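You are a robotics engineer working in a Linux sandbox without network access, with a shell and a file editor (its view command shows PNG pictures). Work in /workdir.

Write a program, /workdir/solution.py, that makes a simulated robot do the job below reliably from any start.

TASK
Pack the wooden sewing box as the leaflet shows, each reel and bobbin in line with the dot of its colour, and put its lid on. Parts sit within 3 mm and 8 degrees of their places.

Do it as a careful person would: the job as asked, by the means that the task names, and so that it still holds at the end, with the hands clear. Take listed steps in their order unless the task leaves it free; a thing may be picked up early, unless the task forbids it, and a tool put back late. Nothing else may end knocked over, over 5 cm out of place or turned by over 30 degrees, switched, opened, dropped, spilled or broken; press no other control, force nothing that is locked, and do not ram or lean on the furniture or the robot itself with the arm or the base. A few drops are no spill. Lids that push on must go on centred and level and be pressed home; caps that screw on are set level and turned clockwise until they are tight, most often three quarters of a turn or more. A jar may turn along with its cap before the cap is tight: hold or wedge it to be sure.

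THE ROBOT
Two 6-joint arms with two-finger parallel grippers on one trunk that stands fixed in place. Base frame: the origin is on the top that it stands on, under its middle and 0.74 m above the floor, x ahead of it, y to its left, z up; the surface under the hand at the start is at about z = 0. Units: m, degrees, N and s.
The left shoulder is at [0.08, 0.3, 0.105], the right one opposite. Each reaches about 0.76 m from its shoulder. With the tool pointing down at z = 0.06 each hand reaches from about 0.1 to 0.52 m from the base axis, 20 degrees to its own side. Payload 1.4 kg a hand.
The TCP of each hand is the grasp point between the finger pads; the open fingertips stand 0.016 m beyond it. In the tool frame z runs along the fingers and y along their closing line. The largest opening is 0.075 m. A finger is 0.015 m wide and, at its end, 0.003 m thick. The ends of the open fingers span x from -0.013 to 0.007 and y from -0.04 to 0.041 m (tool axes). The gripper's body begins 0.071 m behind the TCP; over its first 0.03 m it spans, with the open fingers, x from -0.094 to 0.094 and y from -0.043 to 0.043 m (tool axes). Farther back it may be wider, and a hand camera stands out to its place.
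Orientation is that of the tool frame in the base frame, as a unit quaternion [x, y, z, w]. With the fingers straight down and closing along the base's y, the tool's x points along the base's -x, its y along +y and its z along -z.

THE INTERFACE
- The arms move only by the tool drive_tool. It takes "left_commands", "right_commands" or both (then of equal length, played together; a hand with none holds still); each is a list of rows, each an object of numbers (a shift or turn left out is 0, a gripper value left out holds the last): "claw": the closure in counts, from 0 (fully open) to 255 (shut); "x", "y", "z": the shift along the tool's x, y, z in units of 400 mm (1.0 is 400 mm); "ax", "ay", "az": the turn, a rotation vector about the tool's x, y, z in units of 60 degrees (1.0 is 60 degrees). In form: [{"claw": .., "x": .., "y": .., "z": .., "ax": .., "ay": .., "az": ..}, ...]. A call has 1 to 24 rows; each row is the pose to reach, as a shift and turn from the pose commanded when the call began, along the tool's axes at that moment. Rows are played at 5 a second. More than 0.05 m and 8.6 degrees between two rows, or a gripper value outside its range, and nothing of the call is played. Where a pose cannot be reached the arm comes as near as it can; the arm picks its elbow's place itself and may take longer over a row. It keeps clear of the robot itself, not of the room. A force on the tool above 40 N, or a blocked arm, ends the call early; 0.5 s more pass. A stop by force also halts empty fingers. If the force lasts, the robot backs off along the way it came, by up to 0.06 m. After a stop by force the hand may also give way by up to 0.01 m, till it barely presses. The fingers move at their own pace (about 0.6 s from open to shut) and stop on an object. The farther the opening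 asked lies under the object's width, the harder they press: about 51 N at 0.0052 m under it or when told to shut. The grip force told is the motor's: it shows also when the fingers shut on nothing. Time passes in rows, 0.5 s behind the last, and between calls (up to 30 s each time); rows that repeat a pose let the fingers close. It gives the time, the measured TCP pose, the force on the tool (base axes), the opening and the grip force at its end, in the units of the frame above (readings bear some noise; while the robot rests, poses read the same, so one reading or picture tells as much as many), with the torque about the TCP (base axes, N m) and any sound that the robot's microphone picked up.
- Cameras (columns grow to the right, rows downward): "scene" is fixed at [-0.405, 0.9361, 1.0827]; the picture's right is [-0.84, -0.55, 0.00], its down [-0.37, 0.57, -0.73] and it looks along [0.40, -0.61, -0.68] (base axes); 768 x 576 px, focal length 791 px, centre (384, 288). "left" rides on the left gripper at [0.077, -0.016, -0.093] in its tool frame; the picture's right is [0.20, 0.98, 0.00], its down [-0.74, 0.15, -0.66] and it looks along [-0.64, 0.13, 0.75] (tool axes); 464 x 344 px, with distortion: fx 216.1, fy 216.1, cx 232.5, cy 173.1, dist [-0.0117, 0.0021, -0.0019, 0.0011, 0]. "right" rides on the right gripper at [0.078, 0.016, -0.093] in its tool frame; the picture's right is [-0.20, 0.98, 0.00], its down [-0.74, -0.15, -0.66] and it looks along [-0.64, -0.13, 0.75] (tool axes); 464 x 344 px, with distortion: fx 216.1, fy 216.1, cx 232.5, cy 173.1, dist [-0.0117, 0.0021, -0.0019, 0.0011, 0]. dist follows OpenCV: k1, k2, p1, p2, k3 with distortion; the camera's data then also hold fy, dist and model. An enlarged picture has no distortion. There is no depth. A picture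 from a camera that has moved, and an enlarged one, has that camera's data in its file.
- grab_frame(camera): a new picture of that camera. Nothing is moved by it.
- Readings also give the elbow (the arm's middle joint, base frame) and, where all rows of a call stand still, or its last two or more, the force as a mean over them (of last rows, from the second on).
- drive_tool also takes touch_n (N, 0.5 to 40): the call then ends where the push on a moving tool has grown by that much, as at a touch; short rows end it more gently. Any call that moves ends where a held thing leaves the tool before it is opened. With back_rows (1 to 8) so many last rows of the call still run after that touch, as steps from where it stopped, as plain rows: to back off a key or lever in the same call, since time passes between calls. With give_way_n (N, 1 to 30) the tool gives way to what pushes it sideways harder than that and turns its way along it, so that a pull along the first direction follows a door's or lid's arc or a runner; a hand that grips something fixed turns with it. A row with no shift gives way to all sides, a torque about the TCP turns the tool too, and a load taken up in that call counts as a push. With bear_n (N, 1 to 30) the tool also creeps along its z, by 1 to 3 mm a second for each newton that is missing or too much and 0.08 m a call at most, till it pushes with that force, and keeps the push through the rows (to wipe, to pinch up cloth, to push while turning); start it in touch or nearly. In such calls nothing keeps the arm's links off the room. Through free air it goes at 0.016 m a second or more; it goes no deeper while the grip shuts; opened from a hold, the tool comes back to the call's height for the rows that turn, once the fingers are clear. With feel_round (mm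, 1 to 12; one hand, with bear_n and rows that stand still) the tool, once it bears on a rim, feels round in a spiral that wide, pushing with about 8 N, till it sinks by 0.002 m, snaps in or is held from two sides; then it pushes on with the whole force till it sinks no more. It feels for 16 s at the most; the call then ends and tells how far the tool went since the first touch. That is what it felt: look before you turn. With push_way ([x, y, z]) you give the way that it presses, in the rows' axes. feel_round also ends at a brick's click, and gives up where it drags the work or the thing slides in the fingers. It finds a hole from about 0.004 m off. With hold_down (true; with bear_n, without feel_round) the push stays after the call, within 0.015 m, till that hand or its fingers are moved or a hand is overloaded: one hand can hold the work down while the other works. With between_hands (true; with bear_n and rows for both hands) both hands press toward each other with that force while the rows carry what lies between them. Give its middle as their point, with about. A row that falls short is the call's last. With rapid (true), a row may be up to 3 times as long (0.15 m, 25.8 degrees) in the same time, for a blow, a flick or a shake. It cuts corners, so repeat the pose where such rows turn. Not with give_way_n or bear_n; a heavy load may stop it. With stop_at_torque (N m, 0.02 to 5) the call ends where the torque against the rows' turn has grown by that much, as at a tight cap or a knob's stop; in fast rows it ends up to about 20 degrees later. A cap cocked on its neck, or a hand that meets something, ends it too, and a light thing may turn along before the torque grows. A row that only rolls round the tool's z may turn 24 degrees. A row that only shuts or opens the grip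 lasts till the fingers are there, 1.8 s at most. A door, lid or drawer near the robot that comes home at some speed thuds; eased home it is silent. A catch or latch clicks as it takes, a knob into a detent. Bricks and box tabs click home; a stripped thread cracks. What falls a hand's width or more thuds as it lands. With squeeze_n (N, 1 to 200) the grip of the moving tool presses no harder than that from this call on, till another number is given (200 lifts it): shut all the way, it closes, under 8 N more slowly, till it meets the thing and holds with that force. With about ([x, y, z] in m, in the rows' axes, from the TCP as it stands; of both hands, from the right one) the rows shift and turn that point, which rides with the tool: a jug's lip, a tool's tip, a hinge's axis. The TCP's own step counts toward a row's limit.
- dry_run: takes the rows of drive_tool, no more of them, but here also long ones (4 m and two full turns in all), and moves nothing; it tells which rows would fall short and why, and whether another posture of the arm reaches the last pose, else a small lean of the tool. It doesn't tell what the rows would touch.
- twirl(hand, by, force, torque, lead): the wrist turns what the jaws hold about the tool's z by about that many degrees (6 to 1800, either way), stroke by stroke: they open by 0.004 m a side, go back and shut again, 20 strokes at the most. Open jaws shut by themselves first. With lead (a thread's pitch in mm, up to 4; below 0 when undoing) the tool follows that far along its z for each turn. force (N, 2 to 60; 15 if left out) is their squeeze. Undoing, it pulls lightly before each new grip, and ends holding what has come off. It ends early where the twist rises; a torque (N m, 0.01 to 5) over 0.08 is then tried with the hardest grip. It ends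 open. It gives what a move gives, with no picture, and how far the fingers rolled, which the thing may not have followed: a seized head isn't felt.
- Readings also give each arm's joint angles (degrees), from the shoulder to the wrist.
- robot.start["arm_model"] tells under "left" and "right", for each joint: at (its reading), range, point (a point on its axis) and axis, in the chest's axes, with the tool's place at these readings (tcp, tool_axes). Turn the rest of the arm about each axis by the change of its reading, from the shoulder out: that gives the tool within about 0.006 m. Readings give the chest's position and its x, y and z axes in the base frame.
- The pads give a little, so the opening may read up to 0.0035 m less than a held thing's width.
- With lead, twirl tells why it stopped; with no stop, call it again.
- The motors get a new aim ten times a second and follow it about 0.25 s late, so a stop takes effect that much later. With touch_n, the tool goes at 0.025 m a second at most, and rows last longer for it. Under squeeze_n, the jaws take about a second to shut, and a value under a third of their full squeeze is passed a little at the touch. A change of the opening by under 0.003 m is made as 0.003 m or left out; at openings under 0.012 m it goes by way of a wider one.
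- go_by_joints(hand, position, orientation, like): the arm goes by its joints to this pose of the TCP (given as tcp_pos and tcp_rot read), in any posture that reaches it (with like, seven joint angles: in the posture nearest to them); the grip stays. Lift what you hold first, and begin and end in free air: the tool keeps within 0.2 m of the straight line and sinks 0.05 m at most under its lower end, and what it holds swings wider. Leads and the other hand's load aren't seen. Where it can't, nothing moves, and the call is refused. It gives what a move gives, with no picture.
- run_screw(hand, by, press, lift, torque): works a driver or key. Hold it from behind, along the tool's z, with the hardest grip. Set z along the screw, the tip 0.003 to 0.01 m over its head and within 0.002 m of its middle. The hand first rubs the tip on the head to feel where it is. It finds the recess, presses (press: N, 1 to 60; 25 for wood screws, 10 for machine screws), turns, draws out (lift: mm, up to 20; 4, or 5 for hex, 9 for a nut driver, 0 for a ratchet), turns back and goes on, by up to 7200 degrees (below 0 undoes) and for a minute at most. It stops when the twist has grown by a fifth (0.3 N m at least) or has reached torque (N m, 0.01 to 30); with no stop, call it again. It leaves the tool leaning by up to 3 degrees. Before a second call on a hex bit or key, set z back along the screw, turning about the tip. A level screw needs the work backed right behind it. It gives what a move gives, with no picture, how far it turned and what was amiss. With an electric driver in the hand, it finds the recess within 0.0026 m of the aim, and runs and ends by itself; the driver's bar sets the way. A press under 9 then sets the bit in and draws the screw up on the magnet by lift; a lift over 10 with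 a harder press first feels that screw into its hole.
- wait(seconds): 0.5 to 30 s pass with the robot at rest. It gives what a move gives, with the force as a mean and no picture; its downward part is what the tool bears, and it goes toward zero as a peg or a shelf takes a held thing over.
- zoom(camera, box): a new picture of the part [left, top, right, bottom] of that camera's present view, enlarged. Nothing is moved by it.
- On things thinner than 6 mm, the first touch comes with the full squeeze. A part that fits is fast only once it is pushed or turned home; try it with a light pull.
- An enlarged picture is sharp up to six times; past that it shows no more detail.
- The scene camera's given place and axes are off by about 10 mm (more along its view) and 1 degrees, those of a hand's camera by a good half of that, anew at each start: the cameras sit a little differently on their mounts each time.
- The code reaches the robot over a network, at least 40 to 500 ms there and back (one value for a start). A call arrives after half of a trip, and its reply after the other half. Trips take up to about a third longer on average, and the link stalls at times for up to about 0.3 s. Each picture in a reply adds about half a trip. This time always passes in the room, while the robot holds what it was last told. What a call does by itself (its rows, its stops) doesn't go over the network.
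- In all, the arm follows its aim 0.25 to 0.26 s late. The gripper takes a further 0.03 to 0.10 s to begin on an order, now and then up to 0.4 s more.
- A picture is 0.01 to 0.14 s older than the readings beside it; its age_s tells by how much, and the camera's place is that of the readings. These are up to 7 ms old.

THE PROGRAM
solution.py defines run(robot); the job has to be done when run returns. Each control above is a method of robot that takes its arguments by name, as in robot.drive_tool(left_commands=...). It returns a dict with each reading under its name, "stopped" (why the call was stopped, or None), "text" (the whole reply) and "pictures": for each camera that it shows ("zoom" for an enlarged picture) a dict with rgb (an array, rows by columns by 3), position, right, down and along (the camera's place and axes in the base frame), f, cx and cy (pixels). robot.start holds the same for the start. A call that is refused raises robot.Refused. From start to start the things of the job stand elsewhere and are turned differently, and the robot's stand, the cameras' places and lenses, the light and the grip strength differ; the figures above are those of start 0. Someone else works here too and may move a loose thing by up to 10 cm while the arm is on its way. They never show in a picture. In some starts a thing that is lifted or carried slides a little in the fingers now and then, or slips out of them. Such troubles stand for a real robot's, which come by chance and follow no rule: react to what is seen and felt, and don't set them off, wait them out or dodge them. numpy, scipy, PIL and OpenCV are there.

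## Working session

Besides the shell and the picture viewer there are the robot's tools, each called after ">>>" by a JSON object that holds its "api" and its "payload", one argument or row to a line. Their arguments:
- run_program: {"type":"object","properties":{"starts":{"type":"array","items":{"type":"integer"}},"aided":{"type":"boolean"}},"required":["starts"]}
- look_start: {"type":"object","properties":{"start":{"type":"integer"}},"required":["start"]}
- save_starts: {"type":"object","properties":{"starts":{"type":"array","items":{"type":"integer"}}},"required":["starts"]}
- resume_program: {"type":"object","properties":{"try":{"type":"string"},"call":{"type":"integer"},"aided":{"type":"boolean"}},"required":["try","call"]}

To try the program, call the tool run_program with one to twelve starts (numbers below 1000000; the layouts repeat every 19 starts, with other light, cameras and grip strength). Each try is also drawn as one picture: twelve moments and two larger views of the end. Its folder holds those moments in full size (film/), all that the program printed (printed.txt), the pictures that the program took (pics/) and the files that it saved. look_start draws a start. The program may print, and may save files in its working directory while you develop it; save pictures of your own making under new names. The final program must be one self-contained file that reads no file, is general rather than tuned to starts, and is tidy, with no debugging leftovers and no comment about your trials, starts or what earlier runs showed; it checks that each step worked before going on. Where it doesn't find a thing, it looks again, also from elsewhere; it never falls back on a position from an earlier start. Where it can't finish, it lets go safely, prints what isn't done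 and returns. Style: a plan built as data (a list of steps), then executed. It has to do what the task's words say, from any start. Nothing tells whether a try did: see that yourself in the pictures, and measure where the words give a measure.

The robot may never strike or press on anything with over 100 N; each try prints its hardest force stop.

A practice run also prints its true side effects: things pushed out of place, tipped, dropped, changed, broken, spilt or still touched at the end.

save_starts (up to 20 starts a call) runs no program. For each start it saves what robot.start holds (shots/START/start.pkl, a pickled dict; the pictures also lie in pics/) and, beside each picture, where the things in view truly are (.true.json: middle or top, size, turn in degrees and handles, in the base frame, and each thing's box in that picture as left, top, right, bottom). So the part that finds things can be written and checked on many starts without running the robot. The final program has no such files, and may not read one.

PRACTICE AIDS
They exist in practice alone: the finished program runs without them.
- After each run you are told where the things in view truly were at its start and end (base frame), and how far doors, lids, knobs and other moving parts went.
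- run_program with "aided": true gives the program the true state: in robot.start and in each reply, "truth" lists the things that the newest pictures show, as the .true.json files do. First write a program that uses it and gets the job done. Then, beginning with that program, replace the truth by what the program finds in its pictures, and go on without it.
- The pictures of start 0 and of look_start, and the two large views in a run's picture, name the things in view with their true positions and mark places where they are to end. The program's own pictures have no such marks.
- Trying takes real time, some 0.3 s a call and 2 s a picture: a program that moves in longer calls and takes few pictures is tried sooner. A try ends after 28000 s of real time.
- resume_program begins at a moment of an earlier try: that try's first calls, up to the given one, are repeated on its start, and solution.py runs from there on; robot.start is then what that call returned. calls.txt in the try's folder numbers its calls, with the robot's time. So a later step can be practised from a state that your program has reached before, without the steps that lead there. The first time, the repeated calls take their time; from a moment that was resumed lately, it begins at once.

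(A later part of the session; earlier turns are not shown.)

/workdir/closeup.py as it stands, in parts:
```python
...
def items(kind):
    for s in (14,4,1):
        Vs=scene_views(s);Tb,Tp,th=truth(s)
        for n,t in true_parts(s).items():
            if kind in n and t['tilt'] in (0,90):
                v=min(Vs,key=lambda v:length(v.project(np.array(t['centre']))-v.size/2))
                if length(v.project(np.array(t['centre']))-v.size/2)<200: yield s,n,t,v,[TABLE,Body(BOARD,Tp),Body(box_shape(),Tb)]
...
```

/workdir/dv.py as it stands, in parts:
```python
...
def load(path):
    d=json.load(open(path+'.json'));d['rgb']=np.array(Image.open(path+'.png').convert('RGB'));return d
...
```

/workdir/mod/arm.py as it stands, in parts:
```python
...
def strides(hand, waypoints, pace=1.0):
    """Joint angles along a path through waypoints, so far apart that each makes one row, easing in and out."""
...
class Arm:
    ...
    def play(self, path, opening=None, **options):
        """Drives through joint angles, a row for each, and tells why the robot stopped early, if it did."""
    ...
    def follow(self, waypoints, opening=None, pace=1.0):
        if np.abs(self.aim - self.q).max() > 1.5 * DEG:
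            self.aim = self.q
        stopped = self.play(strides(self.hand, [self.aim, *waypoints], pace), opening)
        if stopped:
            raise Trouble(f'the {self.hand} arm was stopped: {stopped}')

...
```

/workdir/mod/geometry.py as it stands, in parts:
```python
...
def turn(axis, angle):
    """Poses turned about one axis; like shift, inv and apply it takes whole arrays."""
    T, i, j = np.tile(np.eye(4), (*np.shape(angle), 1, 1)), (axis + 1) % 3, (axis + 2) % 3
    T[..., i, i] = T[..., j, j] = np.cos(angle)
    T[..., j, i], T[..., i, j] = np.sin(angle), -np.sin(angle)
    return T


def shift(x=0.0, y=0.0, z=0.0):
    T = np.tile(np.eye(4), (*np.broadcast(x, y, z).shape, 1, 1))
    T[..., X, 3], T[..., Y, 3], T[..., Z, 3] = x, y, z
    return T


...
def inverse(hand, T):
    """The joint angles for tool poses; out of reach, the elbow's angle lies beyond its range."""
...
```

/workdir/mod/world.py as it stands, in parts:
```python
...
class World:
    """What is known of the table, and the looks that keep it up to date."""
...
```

```bash
cd /workdir; cat mod/planner.py
```

```text
from arm import *

# ---------------------------------------------------------------- room to move

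TILTS = np.arange(-138, 139, 6) * DEG
PINCH = np.array([-1.5, 0, 11]) * MM
GAP, RELAY = 2.5 * MM, 4.0


class Kind:
    """A sort of part. A hold is (height, spin, offset, width, dislike), in mm and degrees; spins is how often it looks
    the same in a turn about its axis, and flips about its side; set down askew by up to lean, it falls onto its foot."""

    def __init__(self, shape, colour, holds, spins=24, flips=2, lean=18):
        self.shape, self.colour, self.round, self.lean = shape, colour, spins > 2, lean * DEG
        height, spin, offset, width, self.dislike = np.array(holds, float).T
        self.widths, self.lowest = width * MM, height.min() * MM
        self.spins = turn(Z, np.arange(spins) * 2 * np.pi / spins)
        self.flips = shift(*shape.centre) @ turn(Y, np.arange(flips) * 2 * np.pi / flips) @ shift(*-shape.centre)
        self.twins = (self.flips[:, None] @ self.spins).reshape(-1, 4, 4)
        holds = shift(offset * MM, 0, height * MM) @ turn(Z, spin * DEG)
        self.grasps = self.twins @ (holds @ turn(Y, np.pi - TILTS)[:, None] @ shift(*-PINCH))[:, :, None]
        self.outline = shape.points[::1 + len(shape.points) // 150]


def heights(width, *levels):
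    return [(level, 0, 0, width, 0.25 * i) for i, level in enumerate(levels)]


@functools.cache
def hand_balls(opening):
    """Small balls along the edges of the gripper and its camera; the farther from the fingertips, the larger."""
    z = np.r_[16, 13.4, np.arange(10, -20, -4), np.arange(-22, -73, -7)]
    back, front, thick = (np.interp(-z, -FINGER[:, 0], FINGER[:, i]) for i in (1, 2, 3))
    finger = np.vstack([np.c_[x, y + opening / MM / 2, z] for x, y in (
        (back, 0 * z), (front, 0 * z), (front, thick), (back + 0.3 * thick, 0.7 * thick), ((back + front) / 2, 0.9 * thick))])
    palm = [(x, y, -70) for x in range(-94, 20, 12) for y in (0, 22, 43)]
    half = np.vstack([np.c_[finger, np.interp(finger[:, Z], (-60, 10), (5, 1.2))], np.c_[palm, np.full(len(palm), 5)],
                      [(83, 17, -100, 23), (52, 10, -108, 24), (20, 10, -110, 28)]])
    return np.vstack([half, half * (1, -1, 1, 1)]) * MM


def carry(T, balls):
    centres = apply(T, balls[:, :3])
    return np.concatenate([centres, np.broadcast_to(balls[:, 3:], (*centres.shape[:-1], 1))], -1)


def gap_between(balls, others):
    a, b = balls[..., :3], others[:, :3]
    apart = np.sqrt(np.abs((a * a).sum(-1)[..., None] + (b * b).sum(-1) - 2 * a @ b.T))
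    return ((apart - others[:, 3]).min(-1) - balls[..., 3]).min(-1)


class Terrain:
    """The heights of things as seen from above, and for each height how far each place is from anything higher."""

    CELL, CORNER, SIZE = 1.5 * MM, np.array([-0.09, -0.54]), np.array([560, 860])

    def __init__(self, bodies):
        self.height = np.zeros(self.SIZE, np.float32)
        for hull in sorted((apply(body.T, hull) for body in bodies for hull in body.shape.hulls), key=lambda h: h[:, Z].max()):
            step = 0.5 * MM if hull[:, Z].max() < 0.075 else 0.015
            corners = np.round((hull[:, 1::-1] - self.CORNER[::-1]) / self.CELL * 16).astype(np.int32)
            cv2.fillConvexPoly(self.height, cv2.convexHull(corners), max(np.ceil(hull[:, Z].max() / step - 0.3) * step, 0.0), shift=4)
        self.levels, self.maps = np.unique(self.height), {}

    def cells(self, points):
        return np.clip(np.round((points[..., :2] - self.CORNER) / self.CELL), 0, self.SIZE - 1).astype(np.int32) @ (self.SIZE[1], 1)

    def top(self, points):
        return self.height.ravel()[self.cells(points)]

    def clearance(self, balls, margin=0.0):
        """The least sideways distance from some balls to anything that reaches up to them."""
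        radius, cells = balls[..., 3] + margin, self.cells(balls)
        level, room = np.searchsorted(self.levels, balls[..., Z] - radius, 'right') - 1, np.zeros(cells.shape, np.float32)
        for k in np.flatnonzero(np.bincount(level[level >= 0])):
            if k not in self.maps:
                free = cv2.distanceTransform((self.height <= self.levels[k]).astype(np.uint8), cv2.DIST_L2, 5)
                self.maps[k] = np.minimum(free * 3, 255).astype(np.uint8).ravel()
            here = level == k
            room[here] = self.maps[k][cells[here]] * (self.CELL / 3)
        return (room - radius).min(-1)

    def settle(self, shape, T):
        """A pose raised or lowered till the shape rests on the ground."""
        points = apply(T, shape.points)
        return shift(z=np.percentile(self.top(points) - points[:, Z], 99)) @ T

    def lift(self, kind, T):
        """How far a part has to rise to be free of its neighbours, and the fingers to be free of the part."""
        points, lifts = apply(T, kind.outline), np.arange(0.015, 0.12, 0.005)
        free = self.clearance(carry(shift(z=lifts), np.c_[points, np.full(len(points), 8 * MM)])) > 0
        return max(lifts[free.argmax()], np.ptp(points[:, Z]) - kind.lowest * abs(T[Z, Z]) + 0.012)


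LINK_BALLS = (BALLS[:, 0] >= 2) & (BALLS[:, 0] <= 5)


def route(belief, terrain, hand, goal, load):
    """Waypoints in joint angles that take an arm, with the balls of its load, to a goal with room to spare."""
    start, raised = belief.q[hand], np.array([0, 5, 11, 19, 30, 45])[:, None] * DEG * (0, -1, 0, 0, 0, 0)
    folded = [np.r_[q[0], np.array([-25, 115, 65, 0]) * DEG, q[5]] for q in (start, goal)]
    ways = np.array([(start, a, b, goal) for a in (*(start + raised), folded[0]) for b in (*(goal + raised), folded[1])])
    q = np.concatenate([np.linspace(ways[:, i], ways[:, i + 1], n, axis=1)[:, 1:] for i, n in enumerate((6, 28, 7))], 1)[:, :-1]
    arm, tools = belief.balls(hand, q), belief.tool(hand, q)
    balls = np.concatenate([arm[..., LINK_BALLS, :], carry(tools, load)], -2)
    other, = set(SIDE) - {hand}
    apart = gap_between(arm, np.vstack([belief.balls(other), POLE])).min(1)
    tight = [(terrain.clearance(balls, margin) < 0).sum(1) for margin in (0.5 * MM, 5 * MM, 14 * MM)]
    effort = np.abs(np.diff(ways, axis=1)).max(2).sum(1) + 2 * (tools[..., Z, 3].max(1) - tools[..., Z, 3].min())
    cost = effort + 1.5 * tight[1] + 0.15 * tight[2] + np.where((tight[0] > 0) | (apart < 0) | (ways[..., 1].min(1) < LOWEST[1]), np.inf, 0)
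    if not np.isfinite(cost.min()):
        raise Trouble(f'no free way for the {hand} arm')
    return list(ways[cost.argmin(), 1:])


# ---------------------------------------------------------------- where and how to hold a part

PARKED = {'left': np.array([75, -35, 125, 70, 0, 0]) * DEG, 'right': np.array([0, -60, 120, 80, 0, 0]) * DEG}


def opening_for(width, gap):
    return round(float(np.clip(width + 2 * gap, 0.013, WIDE)), 3)


def strain(belief, terrain, hand, tools, width, lift):
    """How awkward it is to come straight down to each of some tool poses (infinite: impossible), and the room at the fingers."""
    shape, tools = tools.shape[:-2], tools.reshape(-1, 4, 4)
    cost, room = np.full(len(tools), np.inf), np.zeros(len(tools))
    i = np.flatnonzero((tools[:, Z, Z] < -0.42) & (np.abs(tools[:, Z, Y]) < 0.4))
    if len(i):
        q = belief.joints(hand, tools[i])
        slack = np.minimum(joint_room(q), joint_room(belief.joints(hand, shift(z=lift) @ tools[i])))
        i, q, slack = (a[slack > 1.5 * DEG] for a in (i, q, slack))
    if len(i):
        room[i] = np.minimum(*(terrain.clearance(carry(tools[i], hand_balls(w))) for w in (round(width, 3), opening_for(width, GAP))))
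        other, = set(SIDE) - {hand}
        arm = belief.balls(hand, q)
        free = np.minimum(terrain.clearance(arm[:, LINK_BALLS]), gap_between(arm, np.vstack([belief.balls(other, PARKED[other]), POLE])))
        cost[i] = (4 * np.exp(-room[i] / (2 * MM)) + 2.5 * np.exp(-slack / (4 * DEG)) + 2 * (1 + tools[i, Z, Z]) + 12 * tools[i, Z, Y] ** 2
                   + 0.06 * q[:, 5] ** 2 + np.where((room[i] > 0) & (free > 5 * MM), 0, np.inf))
    return cost.reshape(shape), room.reshape(shape)


@dataclasses.dataclass
class Move:
    """A way down to a part that lies, or is to lie, at pose T."""
    cost: float
    hand: str = ''
    T: np.ndarray = None
    tool: np.ndarray = None
    width: float = 0.0
    room: float = 0.0
    lift: float = 0.0
    final: bool = False


class Router:
    """Plans one part's way to its goal, if need be over stops on the table, where the other hand or another grip takes over.
    With no goal, any stop far enough from where the part is will do."""

    def __init__(self, belief, terrain, kind, goal, source):
        self.belief, self.terrain, self.kind, self.goal, self.source = belief, terrain, kind, goal, source
        self.onward = {hand: np.full(kind.grasps.shape[:2], np.inf) if goal is None else self.table(hand, goal) for hand in SIDE}
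        self.stops, self.depth = [], 0

    def strains(self, hand, T, grasps):
        lift = self.terrain.lift(self.kind, T)
        both = [strain(self.belief, self.terrain, hand, T @ grasps[:, k], width, lift) for k, width in enumerate(self.kind.widths)]
        return *np.stack(both, 2), lift

    def table(self, hand, T):
        """The least strain at a pose for each tilt and hold."""
        return self.strains(hand, T, self.kind.grasps[:, :, :len(self.kind.spins) * (1 + (T[Z, Z] < 0.5 and len(self.kind.flips) > 1))])[0].min(2)

    def rests(self, lying):
        """Poses on free parts of the table, well apart."""
        kind, rests = self.kind, []
        spots = shift(*np.array(list(itertools.product(np.arange(0.13, 0.4, 0.02), np.arange(-0.3, 0.3, 0.02)))).T)
        if lying:
            turns = turn(Z, np.arange(6) * np.pi / 3) @ shift(-kind.shape.centre[Z], 0, kind.shape.hi[X]) @ turn(Y, 90 * DEG)
        else:
            turns = turn(Z, np.arange(1 if kind.round else 6) * np.pi / 6)
        for R in turns:
            outline = apply(R, kind.outline) * (1, 1, 0) + (0, 0, MM)
            room = self.terrain.clearance(carry(spots, np.c_[outline, np.zeros(len(outline))]))
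            merit = np.minimum(room, 0.05) - 0.2 * length(spots[:, :2, 3] - (0.2, 0))
            if self.goal is None:
                merit[length(spots[:, :2, 3] - self.source[:2, 3]) < 0.08] = -1
            for _ in range(5 if len(turns) == 1 else 2):
                k = np.where(room > 0.012, merit, -1).argmax()
                if room[k] > 0.012 and merit[k] > -1:
                    rests.append(spots[k] @ R)
                    merit[length(spots[:, :2, 3] - spots[k, :2, 3]) < 0.055] = -1
        return rests

    def leans(self, T):
        most = int(self.kind.lean / (6 * DEG) + 0.01) if T[Z, Z] > 0.5 else 0
        return [(k, 1.5 * (k / max(most, 1)) ** 2) for k in range(-most, most + 1)]

    def widen(self):
        """Adds stops where the part stands, and the next time stops where it lies."""
        self.depth += 1
        if self.depth == 1 or self.kind.round:
            self.stops += [[T, {hand: self.table(hand, T) for hand in SIDE}, np.inf] for T in self.rests(self.depth > 1)]
        for _ in range(2):
            for stop in self.stops:
                T, tables, _ = stop
                done = self.goal is None and T[Z, Z] > 0.5
                stop[2] = 0 if done else RELAY * (1 + (T[Z, Z] < 0.5)) + min((tables[h] + self.kind.dislike + self.onward[h]).min() for h in SIDE)
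            for (T, tables, later), hand in itertools.product(self.stops, SIDE):
                for k, dislike in self.leans(T):
                    self.onward[hand] = np.minimum(self.onward[hand], np.roll(tables[hand], k, 0) + dislike + later)

    def search(self, moves):
        while True:
            best = min(moves(), key=lambda move: move.cost, default=Move(np.inf))
            if best.cost < (RELAY + 1, 4 * RELAY, np.inf)[self.depth] or self.depth == 2:
                return best
            self.widen()

    def take(self, T, hands=SIDE, nearness=0.0):
        """The best grasp of the part at pose T; with nearness, one that needs little turning of the hand."""
        strains = {hand: self.strains(hand, T, self.kind.grasps) for hand in hands}

        def moves():
            for hand, (cost, room, lift) in strains.items():
                tools = T @ self.kind.grasps
                turning = 3 - np.einsum('...ij,ij', tools[..., :3, :3], self.belief.tool(hand)[:3, :3])
                total = cost + (self.onward[hand] + self.kind.dislike)[..., None] + nearness * np.sqrt(np.abs(turning))
                k = np.unravel_index(total.argmin(), total.shape)
                yield Move(total[k], hand, T, tools[k], self.kind.widths[k[1]], room[k], lift)

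        return self.search(moves)

    def put(self, hand, grip, width, nearness=0.0):
        """The best place to bring the part to, held at pose grip in the tool."""
        def move(T, poses, dislike, final):
            lift, tools = self.terrain.lift(self.kind, T), poses @ inv(grip)
            cost, room = strain(self.belief, self.terrain, hand, tools, width, lift)
            cost = cost + dislike + nearness * np.sqrt(np.abs(3 - np.einsum('...ij,ij', tools[..., :3, :3], self.belief.tool(hand)[:3, :3])))
            k = cost.argmin()
            return Move(cost[k], hand, poses[k], tools[k], width, room[k], lift, final)

        def moves():
            if self.goal is not None:
                yield move(self.goal, self.goal @ self.kind.twins, 0, True)
            for T, _, later in self.stops:
                for k, dislike in self.leans(T):
                    askew = twist(np.r_[0, 0, 0, grip[Y, :3] * k * 6 * DEG], self.kind.shape.centre)
                    poses = T @ self.kind.twins @ askew
                    poses[:, Z, 3] -= apply(poses, self.kind.outline)[..., Z].min(1)
                    yield move(T, poses, dislike + later, False)

        return self.search(moves)
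```

```bash
cd /workdir; cat mod/world.py mod/search.py
```

```text
from planner import *

# ---------------------------------------------------------------- the things of the job


@dataclasses.dataclass(eq=False)
class Part:
    """seat is its place in the box (mm), catch how high above that it can first be caught, and T where it is, if known."""
    name: str
    kind: Kind
    seat: tuple
    catch: float
    T: np.ndarray = None
    packed: bool = False

    @property
    def body(self):
        return Body(self.kind.shape, self.T)


def make_parts():
    """The parts, those first that are the easiest to tell from the rest."""
    flat = [(22, 0, 0, 8, 0), (28, 0, 0, 8, 0.25), (22, 90, 0, 40, 1), (28, 90, 0, 40, 1.25)]
    along = [(height, 0, offset, 5, abs(offset) / 25 + height / 30 - 1) for height in (30, 38) for offset in (0, -25, 25, -50, 50)]
    return [Part('lid', Kind(LID, 'wood', heights(16, 22), 2, 1, 0), (0, 0, RIM - 6, 0), 6),
            Part('tape measure', Kind(TAPE, 'pink', heights(48, 12.8, 14.8)), (-34, -2, FLOOR, 0), 5.7),
            Part('pincushion', Kind(CUSHION, 'green', heights(40, 14.8, 17.5), flips=1), (100, 52, FLOOR, 0), 7.6),
            Part('needle tube', Kind(TUBE, 'purple', heights(16, 34, 43), lean=6), (100, -26, FLOOR, 0), 15.6),
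            Part('divider', Kind(DIVIDER, 'beech', along, 2, 2, 0), (64, 0, FLOOR, 90), 46.1),
            *(Part(f'{t} reel', Kind(reel_shape(t), t, heights(30, 26, 33)), (0, 50, FLOOR, 0), 26.1) for t in THREADS[::-1]),
            Part('chalk', Kind(CHALK, 'chalk', flat, 2, 4, 6), (100, -62, FLOOR, 0), 13.4),
            Part('thimble', Kind(THIMBLE, 'brass', heights(18, 8, 11), flips=1), (100, 6, 26.6, 0), 12),
            *(Part(f'{t} bobbin', Kind(bobbin_shape(t), t, heights(20, 7, 8.4, 9.8)), (0, -56, SHELF, 0), 9.2) for t in THREADS[::-1])]


BOX_AREA, BOARD_AREA, LID_AREA = ((0.14, 0.55), (-0.08, 0.42)), ((0.14, 0.55), (-0.38, 0.1)), ((0.12, 0.56), (0.22, 0.72))
PART_AREAS = (((0.27, 0.57), (-0.38, 0.13)), ((0.01, 0.32), (-0.38, 0.13)))
UNEXPLORED = Body(Shape([(100, 520, -400, 700, 0, 70, 'table'), (520, 760, -400, 700, 0, 250, 'paper')], pitch=100), np.eye(4))
ASIDE = {hand: np.array([(base, *bend, 0, 0) for base in bases for bend in ((-60, 120, 80), (-35, 125, 70), (-75, 150, 45), (0, 80, 80))]) * DEG
         for hand, bases in (('left', (75, 0, 40, 110, 140, -35)), ('right', (0, 30, 60)))}


def grid(area, n=7, height=0.02):
    return np.array([(x, y, height) for x in np.linspace(*area[0], n) for y in np.linspace(*area[1], n)])


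def around(point, reach):
    return (point[X] - reach, point[X] + reach), (point[Y] - reach, point[Y] + reach)


class World:
    """What is known of the table, and the looks that keep it up to date."""

    def __init__(self, robot):
        self.robot, self.belief = robot, Belief(robot.start)
        self.arms = {hand: Arm(robot, hand, self.belief) for hand in SIDE}
        self.gain = {name: white_balance(picture['rgb']) for name, picture in robot.start['pictures'].items()}
        self.lens = {name: View(name, picture, self.gain[name]) for name, picture in robot.start['pictures'].items()}
        self.parts = {part.name: part for part in make_parts()}
        self.landmarks, self.leaflet, self.wall, self.dots = {}, None, -0.39, np.zeros((5, 5))
        self.surveyed = False

    # ------------------------------------------------------------ bodies

    def landmark(self, name):
        return Body(self.landmarks[name], self.belief.place(name))

    def goal(self, part):
        x, y, z, yaw = part.seat
        if part.kind.colour in THREADS:
            x = COLUMNS[self.threads().index(part.kind.colour)]
        return self.belief.place('box') @ shift(x * MM, y * MM, z * MM) @ turn(Z, yaw * DEG)

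    def threads(self):
        """The dots' colours from one end of the shelf to the other."""
        return tuple(THREADS[k] for k in linear_sum_assignment(self.dots)[1])

    def things(self, *but):
        for part in self.parts.values():
            if part.packed:
                part.T = self.goal(part)
        return [part.body for part in self.parts.values() if part.T is not None and part not in but]

    def fixtures(self, *but):
        return [STAND, POSTS, *filter(None, [self.leaflet]), *(self.landmark(name) for name in self.landmarks if name not in but)]

    def scenery(self, view, *but):
        """All bodies that a view may show, but for some."""
        bodies = [TABLE, *self.fixtures(*but), *self.things(*but)]
        if view.name in SIDE:
            bodies += [Body(PALM, view.tool), *fingers(view.tool, view.opening)]
        return bodies

    def terrain(self, *but):
        wall = Body(Shape([(-90, 760, -600, self.wall / MM, 0, 600, 'table')], pitch=100), np.eye(4))
        return Terrain([wall, *self.fixtures(), *self.things(*but), *([] if self.surveyed else [UNEXPLORED])])

    # ------------------------------------------------------------ moving about

    def travel(self, hand, goal, terrain=None, load=np.zeros((0, 4)), opening=None, pace=1.0):
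        arm = self.arms[hand]
        if np.abs(goal - arm.q).max() > 0.8 * DEG:
            balls = np.vstack([hand_balls(round(max(arm.opening, opening or 0), 2))[::2], load])
            arm.follow(route(self.belief, terrain or self.terrain(), hand, goal, balls), opening, pace)

    def park(self, *hands):
        for hand in hands:
            self.travel(hand, PARKED[hand])

    def unblock(self, points):
        """Moves the arms to where they hide the fewest of some points from the scene camera."""
        eye = self.belief.camera('scene')[:3, 3]
        rays = unit(points - eye)
        for hand, postures in ASIDE.items():
            balls = self.belief.balls(hand, np.vstack([self.belief.q[hand], postures]))
            centres = balls[..., :3] - eye
            hidden = ((centres ** 2).sum(-1)[..., None] - (centres @ rays.T) ** 2 < (balls[..., 3:] + 0.01) ** 2).any(1).mean(1)
            cost = hidden[1:] + 0.015 * length(postures - self.belief.q[hand]) + 0.02
            for k in np.argsort(cost)[:np.sum(cost < hidden[0])]:
                with contextlib.suppress(Trouble):
                    self.travel(hand, postures[k])
                    break

    def visit(self, hand, point, side=0.0, distance=0.18):
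        """Turns a hand's camera on a point, from so far to the side; tells whether it could."""
        out = point - SHOULDER[hand]
        yaw, tilt, far = np.array(list(itertools.product(np.arange(-75, 76, 15) * DEG, np.arange(0, 46, 15) * DEG, (0.1, 0.13, 0.17, 0.22)))).T
        tools = shift(*point) @ turn(Z, np.arctan2(out[Y], out[X]) + yaw) @ turn(Y, np.pi - tilt) @ shift(0.35 * far - 0.04, 0, -far)
        q, (other,) = self.belief.joints(hand, tools), set(SIDE) - {hand}
        cost = np.where((joint_room(q) > 3 * DEG) & (tools[:, Z, 3] > 0.11), np.abs(yaw - side) + tilt + 8 * np.abs(far - distance), np.inf)
        self.park(other)
        for k in np.argsort(cost)[:min(np.isfinite(cost).sum(), 4)]:
            with contextlib.suppress(Trouble):
                self.travel(hand, q[k], opening=WIDE)
                return True
        return False

    # ------------------------------------------------------------ looking

    def picture(self, name, points=None, most=6.0):
        """A view of a camera, enlarged up to most times to hold some points."""
        if points is None:
            picture = self.robot.grab_frame(camera=name)['pictures'][name]
        else:
            lens = self.lens[name]
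            lens.T = self.belief.camera(name)
            uv = np.clip(lens.project(points), 0, lens.size)
            size = np.clip((np.ptp(uv, axis=0) / lens.size).max(), 1 / most, 1) * lens.size
            corner = np.clip((uv.min(0) + uv.max(0) - size) / 2, 0, lens.size - size)
            picture = self.robot.zoom(camera=name, box=np.r_[corner, corner + size].astype(int).tolist())['pictures']['zoom']
        view = View(name, picture, self.gain[name])
        if name in SIDE:
            self.belief.moved(name, inverse(name, view.T @ inv(self.belief.origin[name])))
            view.tool, view.opening = self.belief.tool(name), self.arms[name].opening
        view.T = self.belief.camera(name)
        for hand in set(SIDE) - {name}:
            view.hide(self.belief.balls(hand)[1:])
        view.hide(POLE)
        return view

    def align(self, view, *but):
        """Corrects the belief by the landmarks in a view, and tells how well each one showed."""
        scores, board = {}, self.belief.place('board') if 'board' in self.landmarks else None
        for name in [name for name in self.landmarks if name not in but]:
            body = self.landmark(name)
            if view.shows(view.project(apply(body.T, body.shape.points[::7]))).mean() > 0.03:
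                fit = self.belief.learn(view, functools.partial(self.belief.place, name), [body], self.scenery(view, name, *but))
                scores[name] = fit.score if fit.count >= 40 else 0.0
                if view.name in SIDE:
                    view.tool = self.belief.tool(view.name)
        if board is not None:
            for thing in (*self.parts.values(), self.leaflet):
                if thing and thing.T is not None:
                    thing.T = self.belief.place('board') @ inv(board) @ thing.T
        return scores

    def overview(self, area, *but):
        self.unblock(grid(area))
        view = self.picture('scene', grid(area))
        self.align(view, *but)
        return view

    def calibrate(self, hand):
        """Finds how the camera sits on a hand, from its open fingers."""
        view = self.picture(hand, apply(self.belief.tool(hand), [(x, y, z) for x, z in ((0.01, 0.035), (-0.05, -0.05)) for y in (-0.06, 0.06)]))
        fit = self.belief.learn(view, lambda x: self.belief.tool(hand, x=x), fingers(view.tool, view.opening, 5),
                                fingers(view.tool @ shift(z=-0.1 * MM), view.opening + 0.2 * MM), 0.3)
        return fit.score
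from world import *

# ---------------------------------------------------------------- finding things

SURE, LIKELY = 0.7, 0.55
LEVEL, ASKEW = spread((0, 0, 0.5), (0.5, 0.5, 0)), spread((2, 2, 2), (10, 10, 10))
HOLDERS = {DIVIDER: shift(0.122, 0, 0.006) @ turn(Z, 90 * DEG), CHALK: shift(0.01, 0.093, 0.006) @ turn(Z, 90 * DEG)}
ANYWHERE = ((-0.03, 0.6), (-0.42, 0.45))


class Finder(World):
    """Finds the box, the board, the leaflet and the parts, wherever they are."""

    def best_rectangle(self, view, shape, height, area, *but):
        """The pose of a box, board or lid anywhere in an area, and the share of its edges that the view shows."""
        others, found = self.scenery(view, *but), [(None, 0.0)]
        for T in rectangles(view, shape.hi[:2], height, area, 7):
            for twin in (T, T @ turn(Z, np.pi))[:1 + (shape is not LID)]:
                for cov in (spread((7, 7, 4), (0.6, 0.6, 2)), spread(4, 0.7)):
                    fit = Fit(view, [Body(shape, twin)], others, twin[:3, 3], cov)
                    twin = fit.motion @ twin
                    if fit.score < 0.25:
                        break
                found.append((twin, fit.score * min(fit.count / 150, 1)))
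            if max(score for _, score in found) > 0.62:
                break
        return max(found, key=lambda f: f[1])

    def find_rectangle(self, shape, height, area, *but):
        for widen in (0, 0.05, 0.12):
            wider = tuple((lo - widen, hi + widen) for lo, hi in area)
            view = self.overview(wider, *but)
            T, score = self.best_rectangle(view, shape, height, wider, *but)
            if score > 0.45:
                return T, view
        raise Trouble('the box, its lid or the board is not to be seen')

    def find_landmark(self, name, shape, height, area):
        T, view = self.find_rectangle(shape, height, area, name)
        self.landmarks[name] = shape
        self.belief.put(name, shift(*T[:2, 3]) @ turn(Z, np.arctan2(T[Y, X], T[X, X])), spread((8, 8, 0), (0, 0, 1.5)))
        self.align(view)
        return view

    def find_leaflet(self):
        """The leaflet stands behind the board and the box, leaning back."""
        board = self.belief.place('board')
        view = self.overview(((board[X, 3] + 0.14, board[X, 3] + 0.34), (board[Y, 3] + 0.03, board[Y, 3] + 0.56)))
        guesses = board @ shift(0.165, np.array([0.3, 0.25, 0.35, 0.2, 0.4]), 0.002) @ turn(Y, -58 * DEG)
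        fits = [(Fit(view, [Body(LEAFLET, T)], self.scenery(view), T[:3, 3], spread((8, 18, 0.5), (0.1, 1, 2))), T) for T in guesses]
        fit, T = max(fits, key=lambda f: f[0].score)
        self.leaflet = Body(LEAFLET, fit.motion @ T if fit.score > 0.5 else guesses[0])

    def read_dots(self, view):
        points = apply(self.belief.place('box'), np.array([(x, DOT_ROW, SHELF) for x in COLUMNS]) * MM)
        uv, clear = view.project(points), cast(view.eye, unit(points - view.eye), self.scenery(view))[0] > length(points - view.eye) - 2 * MM
        colours, expected = sample(view.rgb, uv), RGB[[PAINTS.index(t) for t in THREADS]]
        self.dots += (clear & view.shows(uv))[:, None] * length(colours[:, None] - expected)

    def ground(self, point):
        """The height of the table, board, floor, shelf or lid under a point."""
        tops = [0.0]
        for body in (*map(self.landmark, self.landmarks), *(b for b in self.things() if b.shape is LID)):
            blocks, p = body.shape.blocks, apply(inv(body.T), point)[:2]
            wide = (np.ptp(blocks[:, :2], axis=2) > 0.04) & (blocks[:, :2, 0] < p) & (p < blocks[:, :2, 1])
            tops += list(blocks[wide.all(1), Z, 1] + body.T[Z, 3])
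        return max(tops)

    def resting(self, part, view, seed, pitch, yaw):
        """A part, so turned, that rests where a view sees the point seed."""
        shape, ray = part.kind.shape, seed - view.eye
        R = turn(Z, yaw) @ turn(Y, pitch) @ shift(*-shape.centre)
        for _ in range(2):
            seed = view.eye + ray * (self.ground(seed) - apply(R, part.kind.outline)[:, Z].min() - view.eye[Z]) / ray[Z]
        return Body(shape, shift(*seed) @ R)

    def postures(self, part, view, seed):
        """Likely poses of a part at a seed, each with the freedom that goes with it: standing, lying or leaning."""
        kind, others = part.kind, self.scenery(view, part)
        for pitches, yaws, freedom in (((0,), range(0, 1 if kind.round else 180, 20), LEVEL),
                                       ((90,), range(0, 180 if len(kind.flips) > 1 else 360, 36), LEVEL), ((20, 45), range(0, 360, 72), ASKEW)):
            cov = freedom + spread((4, 4, 0), (0, 0, 15))
            patches = [Patch(view, self.resting(part, view, seed, p * DEG, yaw * DEG), others, kind.colour) for p in pitches for yaw in yaws]
            T, match = max((patch.search(cov, 3) for patch in patches if patch.seen > 0.15), key=lambda t: t[1], default=(None, 0))
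            if match > 0.25:
                sighting = Sighting(view, Body(kind.shape, T), others, kind.colour, cov * 0.5)
                if sighting.quality > 0.42:
                    yield sighting.T, freedom

    def confirm(self, part, T, freedom, views):
        """A part's pose as all views that show it there have it, and how well they agree with it."""
        shape, cov, votes = part.kind.shape, freedom + spread((3, 3, 0), (0, 0, 4)), []
        for view in views:
            body, others = Body(shape, T), self.scenery(view, part)
            if view.shows(view.project(body.corners)).any() and Patch(view, body, others, part.kind.colour).seen > 0.3:
                sighting = Sighting(view, body, others, part.kind.colour, cov)
                votes.append(((sighting.match + sighting.score) / 2, sighting.seen * min(view.pixels_per_metre(body.centre) * MM, 1.5)))
                if votes[-1][0] > LIKELY:
                    T, cov = sighting.T, sighting.cov + spread((1.5, 1.5, 0), (0, 0, 1)) + 0.1 * freedom
                elif len(votes) > 1 and max(votes)[0] < LIKELY:
                    break
        quality, weight = np.array([(0.3, 0.2), *votes]).T
        doubt = buried(apply(T, part.kind.outline), [*self.fixtures(), *self.things(part)]) + 0.05 * (freedom is ASKEW)
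        self.votes=np.round(quality[1:],2)
        return T, quality @ weight / weight.sum() - doubt

    def candidates(self, part, views, area):
        shape, wooden = part.kind.shape, [self.landmark(name) for name in self.landmarks]
        if shape in HOLDERS:
            yield self.belief.place('board') @ HOLDERS[shape], LEVEL
        for view in views:
            known = [*self.things(part), self.leaflet, STAND, POSTS, *(fingers(view.tool, view.opening) if view.name in SIDE else [])]
            for seed in blobs(view, part.kind.colour, min(shape.hi[X], 0.02), shape.centre[Z] + 5 * MM, area, known, wooden, 3):
                yield from self.postures(part, view, seed)

    def find(self, part, views, area, least):
        best = None, least
        for T, freedom in self.candidates(part, views, area):
            old=best
            best = max(best, self.confirm(part, T, freedom, views), key=lambda b: b[1])
            if best is not old: part.votes=self.votes
            if best[1] > SURE:
                break
        part.T, part.quality = best
        return part.T is not None
```

```bash
cd /workdir; cat solution.py; cat dv.py; cat evalfind.py; ls shots | head -30; ls v | head -50
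```

```text
import sys,pickle,time; sys.path.insert(0,'/workdir/mod')
from world import *
np.set_printoptions(precision=2,suppress=True,linewidth=170)
def run(robot):
    t0=time.time()
    w=World(robot);views={}
    for h,a in w.arms.items():
        a.follow([a.q-np.array([0,20,0,0,0,0])*DEG])
    w.park(*SIDE)
    print('fingers',[round(w.calibrate(h),2) for h in SIDE],[w.belief.state(h)*1000 for h in SIDE])
    v=w.picture('scene');views['scene']=v
    f=w.belief.learn(v,lambda x:np.eye(4),[STAND],[TABLE,POSTS]);print('stand',round(f.score,2),f.count)
    views['box']=w.find_landmark('box',box_shape(),RIM*MM,BOX_AREA)
    views['board']=w.find_landmark('board',BOARD,6*MM,BOARD_AREA)
    views['lid']=w.overview(LID_AREA)
    views['leaf']=w.overview(((0.48,0.72),(-0.12,0.52)))
    for i,a in enumerate(PART_AREAS): views[f'parts{i}']=w.overview(a)
    box,board=w.belief.place('box')[:3,3],w.belief.place('board')[:3,3]
    for i,(h,p,side) in enumerate([('left',box,0),('left',box,-0.8),('left',board+(0,.08,0),0),('right',board+(-.1,0,0),0),('right',board+(.05,0,0),0.6),('right',board+(.03,-.08,0),-0.4)]):
        if w.visit(h,p,side):
            v=w.picture(h);views[f'{h}{i}']=v;print(h,{k:round(s,2) for k,s in w.align(v).items()},end=' ')
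    print(xyw(w.belief.place('box')),xyw(w.belief.place('board')),round(time.time()-t0))
    for v in views.values(): v.maps={};v.rgb=v.rgb.astype(np.float16);v.__dict__.pop('hsv',0)
    pickle.dump((views,w.belief,w.gain),open('survey.pkl','wb'))
import sys,pickle,json,time,glob; sys.path.insert(0,'/workdir/mod')
from vision import *
from PIL import Image
np.set_printoptions(precision=3,suppress=True,linewidth=170)
def mont(ims,name,cols=2,scale=1.0):
    ims=[np.clip(np.asarray(i),0,255).astype(np.uint8) for i in ims]
    if scale!=1: ims=[cv2.resize(i,None,fx=scale,fy=scale,interpolation=cv2.INTER_AREA if scale<1 else cv2.INTER_CUBIC) for i in ims]
    h=max(i.shape[0] for i in ims);w=max(i.shape[1] for i in ims)
    W=np.zeros((h*((len(ims)+cols-1)//cols),w*cols,3),np.uint8)
    for k,i in enumerate(ims):
        if i.ndim==2: i=np.dstack([i]*3)
        W[(k//cols)*h:(k//cols)*h+i.shape[0],(k%cols)*w:(k%cols)*w+i.shape[1]]=i[...,:3]
    Image.fromarray(W).save('/workdir/v/'+name+'.png')
def overlay(view,bodies,others=(),k=1,col=(0,255,0),im=None):
    if im is None: im=cv2.resize(np.clip(view.rgb,0,255).astype(np.uint8),None,fx=k,fy=k,interpolation=cv2.INTER_CUBIC)
    for b in bodies:
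        e=Edges(view,[b],[o for o in [*bodies,*others] if o is not b])
        for u in view.project(e.P): cv2.circle(im,tuple(np.round(((u+.5)*k-.5)*16).astype(int).tolist()),8,col,-1,cv2.LINE_AA,4)
    return im
def load(path):
    d=json.load(open(path+'.json'));d['rgb']=np.array(Image.open(path+'.png').convert('RGB'));return d
def truth(s):
    th=json.load(open(f'/workdir/shots/{s%19}/pics/000_scene.true.json'))['things']
    b=th[0];c=[t for t in th if 'chalk' in t['name']][0]['centre']
    return shift(*b['centre'][:2])@turn(Z,b['yaw']*DEG),shift(c[0]-.01,c[1]-.093),th
def start(s): return pickle.load(open(f'/workdir/shots/{s}/start.pkl','rb'))
def read(r,h): return pose(Rotation.from_quat(r[h+'_tcp_rot']),r[h+'_tcp_pos'])
def xyw(T): return np.r_[T[:2,3]*1000,np.degrees(np.arctan2(T[1,0],T[0,0]))].round(1)
def offline(s,run=None):
    from search import Finder as World
    class R: start=globals()['start'](s%19)
    p=sorted(glob.glob(f'/workdir/runs/{run or "*"}_start{s}/survey.pkl'))[-1]
    views,belief,gain=pickle.load(open(p,'rb'))
    w=World(R());w.belief=belief;w.gain=gain;w.landmarks=dict(box=box_shape(),board=BOARD)
    for a in w.arms.values(): a.belief=belief
    for v in views.values(): v.rgb=v.rgb.astype(np.float32)
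    return w,views
def true_parts(s):
    out={};n=dict(reel=0,bobbin=0)
    th=truth(s)[2]
    order=[t for t in th if 'reel' in t['name'] or 'bobbin' in t['name']]
    k=-1
    for t in order:
        if 'reel' in t['name']: k+=1
        out[THREADS[min(k,4)]+(' reel' if 'reel' in t['name'] else ' bobbin')]=t
    for t in th:
        for a,b in (('tape','tape measure'),('cushion','pincushion'),('tube','needle tube'),('chalk','chalk'),('thimble','thimble'),('divider','divider'),('lid','lid')):
            if a in t['name']: out[b]=t
    return out
from dv import *
from search import *
def ev(s,show=False):
    w,V=offline(s);TP=true_parts(s);t0=time.time();Tb,Tp,_=truth(s);G=w.belief.place('board')@inv(Tp)
    w.overview=lambda *a:V['leaf'];w.find_leaflet()
    w.parts['lid'].T=w.best_rectangle(V['lid'],LID,0.018,LID_AREA)[0]
    views=[V[k] for k in V if k[-1].isdigit()]
    for v in views: w.read_dots(v)
    txt=f'{s}: '+('' if w.threads()==THREADS else str(w.threads()))
    for least in (0.55,0.45):
        for p in list(w.parts.values())[1:]:
            if p.T is None: w.find(p,views,((0.01,.57),(-.38,.13)),least)
    for p in list(w.parts.values())[1:]:
        n=p.name[:3]+p.name.split()[-1][0];t=TP.get(p.name)
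        if p.T is None: txt+=f' {n} MISSING';continue
        d=length(p.body.centre-apply(G,np.array(t['centre'])))*1000 if t else 0;tilt=np.degrees(np.arccos(abs(p.T[2,2])));dt=abs(tilt-(t['tilt'] if t else 0))
        if d>3.5 or dt>6 or p.quality<0.65: txt+=f" {n}[q{p.quality:.2f} d{d:.0f} t{tilt:.0f}/{t["tilt"] if t else "?"} {p.votes}]"
    print(txt,round(time.time()-t0),'s',flush=True)
    if show: mont([overlay(v,w.things(),w.fixtures()+[TABLE]) for v in views[:2]],'a');mont([overlay(v,w.things(),w.fixtures()+[TABLE]) for v in views[2:]],'b',3)
    return w,V
if __name__=='__main__':
    for s in sys.argv[1:]: ev(int(s),len(sys.argv)==2)
0
1
10
11
12
13
14
15
16
17
18
2
3
4
5
6
7
8
9
a.png
b.png
c.png
d.png
sc0.png
sc1.png
sc2.png
sc3.png
sc4.png
```

View /workdir/start0/pics/000_scene.png

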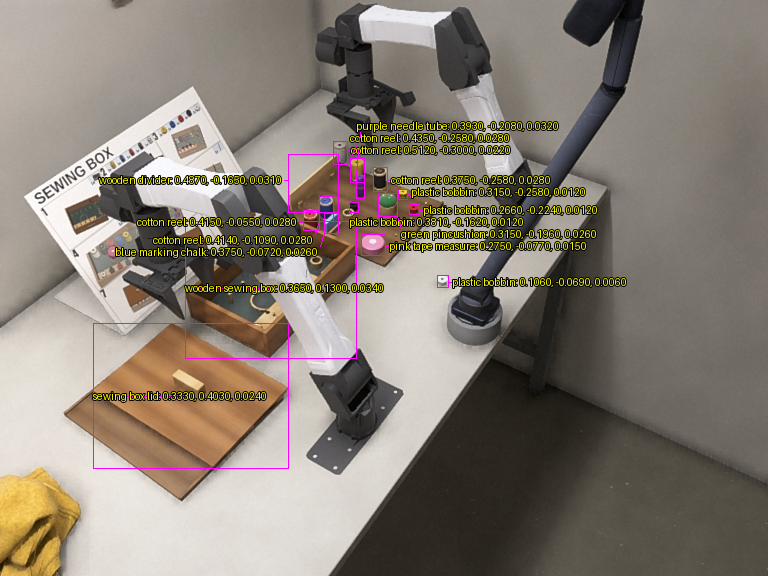

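```bash
cd /workdir; python - <<'E'
import json
for s in (17,1):
  for t in json.load(open(f'shots/{s}/pics/000_scene.true.json'))['things']:
    print({k:v for k,v in t.items() if k not in('box',)})
E
ls runs/009_start17; cat runs/009_start17/calls.txt | cut -c1-200 | head -50
```

```text
{'name': 'wooden sewing box', 'centre': [0.315, 0.142, 0.034], 'size': [0.276, 0.19, 0.068], 'yaw': -91.0, 'tilt': 0, 'foot_top_z': [0.0, 0.068]}
{'name': 'cotton reel', 'centre': [0.385, -0.196, 0.028], 'size': [0.03, 0.03, 0.044], 'yaw': -90.0, 'tilt': 0, 'foot_top_z': [0.006, 0.05]}
{'name': 'plastic bobbin', 'centre': [0.127, -0.045, 0.006], 'size': [0.021, 0.02, 0.012], 'yaw': 91.0, 'tilt': 0, 'foot_top_z': [0.0, 0.012]}
{'name': 'cotton reel', 'centre': [0.325, -0.258, 0.028], 'size': [0.03, 0.03, 0.044], 'yaw': -90.0, 'tilt': 0, 'foot_top_z': [0.006, 0.05]}
{'name': 'plastic bobbin', 'centre': [0.423, -0.047, 0.012], 'size': [0.021, 0.02, 0.012], 'yaw': -34.0, 'tilt': 0, 'foot_top_z': [0.006, 0.018]}
{'name': 'cotton reel', 'centre': [0.374, -0.024, 0.026], 'size': [0.03, 0.03, 0.044], 'yaw': -16.0, 'tilt': 47, 'foot_top_z': [-0.002, 0.054]}
{'name': 'plastic bobbin', 'centre': [0.106, -0.171, 0.006], 'size': [0.021, 0.02, 0.012], 'yaw': 157.0, 'tilt': 0, 'foot_top_z': [0.0, 0.012]}
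{'name': 'cotton reel', 'centre': [0.332, -0.215, 0.028], 'size': [0.03, 0.03, 0.044], 'yaw': 177.0, 'tilt': 0, 'foot_top_z': [0.006, 0.05]}
{'name': 'plastic bobbin', 'centre': [0.232, -0.047, 0.012], 'size': [0.021, 0.02, 0.012], 'yaw': -37.0, 'tilt': 0, 'foot_top_z': [0.006, 0.018]}
{'name': 'cotton reel', 'centre': [0.38, -0.241, 0.028], 'size': [0.03, 0.03, 0.044], 'yaw': -10.0, 'tilt': 0, 'foot_top_z': [0.006, 0.05]}
{'name': 'plastic bobbin', 'centre': [0.252, -0.11, 0.012], 'size': [0.021, 0.02, 0.012], 'yaw': -88.0, 'tilt': 0, 'foot_top_z': [0.006, 0.018]}
{'name': 'pink tape measure', 'centre': [0.029, -0.122, 0.009], 'size': [0.048, 0.048, 0.018], 'yaw': -118.0, 'tilt': 0, 'foot_top_z': [0.0, 0.018]}
{'name': 'green pincushion', 'centre': [0.265, -0.196, 0.026], 'size': [0.04, 0.04, 0.04], 'yaw': -90.0, 'tilt': 0, 'foot_top_z': [0.006, 0.047]}
{'name': 'brass thimble', 'centre': [0.433, -0.303, 0.008], 'size': [0.018, 0.017, 0.022], 'yaw': -173.0, 'tilt': 90, 'foot_top_z': [-0.004, 0.02]}
{'name': 'purple needle tube', 'centre': [0.372, -0.147, 0.032], 'size': [0.016, 0.016, 0.052], 'yaw': -167.0, 'tilt': 0, 'foot_top_z': [0.006, 0.058]}
{'name': 'blue marking chalk', 'centre': [0.325, -0.072, 0.026], 'size': [0.04, 0.008, 0.04], 'yaw': -90.0, 'tilt': 0, 'foot_top_z': [0.006, 0.046]}
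{'name': 'wooden sewing box', 'centre': [0.314, 0.195, 0.034], 'size': [0.276, 0.19, 0.068], 'yaw': -166.0, 'tilt': 0, 'foot_top_z': [0.0, 0.068]}
{'name': 'cotton reel', 'centre': [0.435, -0.096, 0.028], 'size': [0.03, 0.03, 0.044], 'yaw': -90.0, 'tilt': 0, 'foot_top_z': [0.006, 0.05]}
{'name': 'plastic bobbin', 'centre': [0.246, -0.169, 0.012], 'size': [0.021, 0.02, 0.012], 'yaw': 125.0, 'tilt': 0, 'foot_top_z': [0.006, 0.018]}
{'name': 'cotton reel', 'centre': [0.388, -0.109, 0.028], 'size': [0.03, 0.03, 0.044], 'yaw': 11.0, 'tilt': 0, 'foot_top_z': [0.006, 0.05]}
{'name': 'plastic bobbin', 'centre': [0.424, 0.009, 0.012], 'size': [0.021, 0.02, 0.012], 'yaw': 125.0, 'tilt': 0, 'foot_top_z': [0.006, 0.018]}
{'name': 'cotton reel', 'centre': [0.487, -0.224, 0.015], 'size': [0.03, 0.03, 0.044], 'yaw': -180.0, 'tilt': 90, 'foot_top_z': [-0.007, 0.036]}
{'name': 'plastic bobbin', 'centre': [0.189, -0.157, 0.006], 'size': [0.021, 0.02, 0.012], 'yaw': 98.0, 'tilt': 0, 'foot_top_z': [0.0, 0.012]}
{'name': 'cotton reel', 'centre': [0.435, -0.034, 0.028], 'size': [0.03, 0.03, 0.044], 'yaw': -90.0, 'tilt': 0, 'foot_top_z': [0.006, 0.05]}
{'name': 'plastic bobbin', 'centre': [0.151, 0.01, 0.006], 'size': [0.021, 0.02, 0.012], 'yaw': -131.0, 'tilt': 0, 'foot_top_z': [0.0, 0.012]}
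{'name': 'cotton reel', 'centre': [0.435, -0.158, 0.028], 'size': [0.03, 0.03, 0.044], 'yaw': -90.0, 'tilt': 0, 'foot_top_z': [0.006, 0.05]}
{'name': 'plastic bobbin', 'centre': [0.315, -0.158, 0.012], 'size': [0.021, 0.02, 0.012], 'yaw': -90.0, 'tilt': 0, 'foot_top_z': [0.006, 0.018]}
{'name': 'pink tape measure', 'centre': [0.283, 0.005, 0.015], 'size': [0.048, 0.048, 0.018], 'yaw': -4.0, 'tilt': 0, 'foot_top_z': [0.006, 0.024]}
{'name': 'green pincushion', 'centre': [0.329, -0.111, 0.026], 'size': [0.04, 0.04, 0.04], 'yaw': 77.0, 'tilt': 0, 'foot_top_z': [0.006, 0.047]}
{'name': 'brass thimble', 'centre': [0.396, -0.066, 0.017], 'size': [0.018, 0.017, 0.022], 'yaw': 108.0, 'tilt': 0, 'foot_top_z': [0.006, 0.028]}
{'name': 'purple needle tube', 'centre': [0.379, -0.218, 0.008], 'size': [0.016, 0.016, 0.052], 'yaw': -1.0, 'tilt': 90, 'foot_top_z': [-0.001, 0.017]}
{'name': 'blue marking chalk', 'centre': [0.375, 0.028, 0.026], 'size': [0.04, 0.008, 0.04], 'yaw': -90.0, 'tilt': 0, 'foot_top_z': [0.006, 0.046]}
calls.txt
film
film.png
pics
printed.txt
solution.py
survey.pkl
1 1.7 s drive_tool
2 3.5 s drive_tool
3 6.8 s drive_tool
4 9.5 s drive_tool
5 9.9 s zoom
6 10.7 s zoom
7 11.5 s grab_frame
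8 14.3 s drive_tool
9 14.7 s zoom
10 16.3 s zoom
11 21.0 s drive_tool
12 21.4 s zoom
13 22.2 s zoom
14 23.1 s zoom
15 25.9 s drive_tool
16 26.3 s zoom
17 29.1 s drive_tool
18 34.8 s drive_tool
19 35.3 s grab_frame
20 37.2 s drive_tool
21 39.9 s drive_tool
22 40.3 s grab_frame
23 42.2 s drive_tool
24 44.8 s drive_tool
25 45.2 s grab_frame
26 50.7 s drive_tool
27 54.1 s drive_tool
28 54.6 s grab_frame
29 57.0 s drive_tool
30 57.4 s grab_frame
31 61.1 s drive_tool
32 61.5 s grab_frame
```

```bash
cd /workdir; cp solution.py old/survey_probe2.py; cat > solution.py <<'E'
import sys,pickle,time; sys.path.insert(0,'/workdir/mod')
from world import *
np.set_printoptions(precision=2,suppress=True,linewidth=170)
def run(robot):
    w=World(robot);a=w.arms['left'];log=[]
    def go(path,**o):
        q0=a.q;a.play(path,**o);log.append((q0,np.array(path),a.q,a.force))
    a.follow([a.q-np.array([0,20,0,0,0,0])*DEG])
    rng=np.random.default_rng(1)
    for x,y,t in ((.33,.2,10),(.25,.3,-10),(.42,.15,35)):
        T=shift(x,y,.14)@turn(Y,np.pi-t*DEG)
        go(strides('left',[a.aim,inverse('left',T)]))
        for k in range(3):
            go([inverse('left',shift(z=-.005*i)@T) for i in range(1,4)])
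            go([a.aim])
            go([inverse('left',shift(z=-.005*i)@T) for i in (2,1,0)])
        for k in range(14):
            go([a.aim+rng.normal(size=6)*DEG*(.15,.4)[k%2]])
    pickle.dump(log,open('log.pkl','wb'))
E
```

```text
(no output)
```

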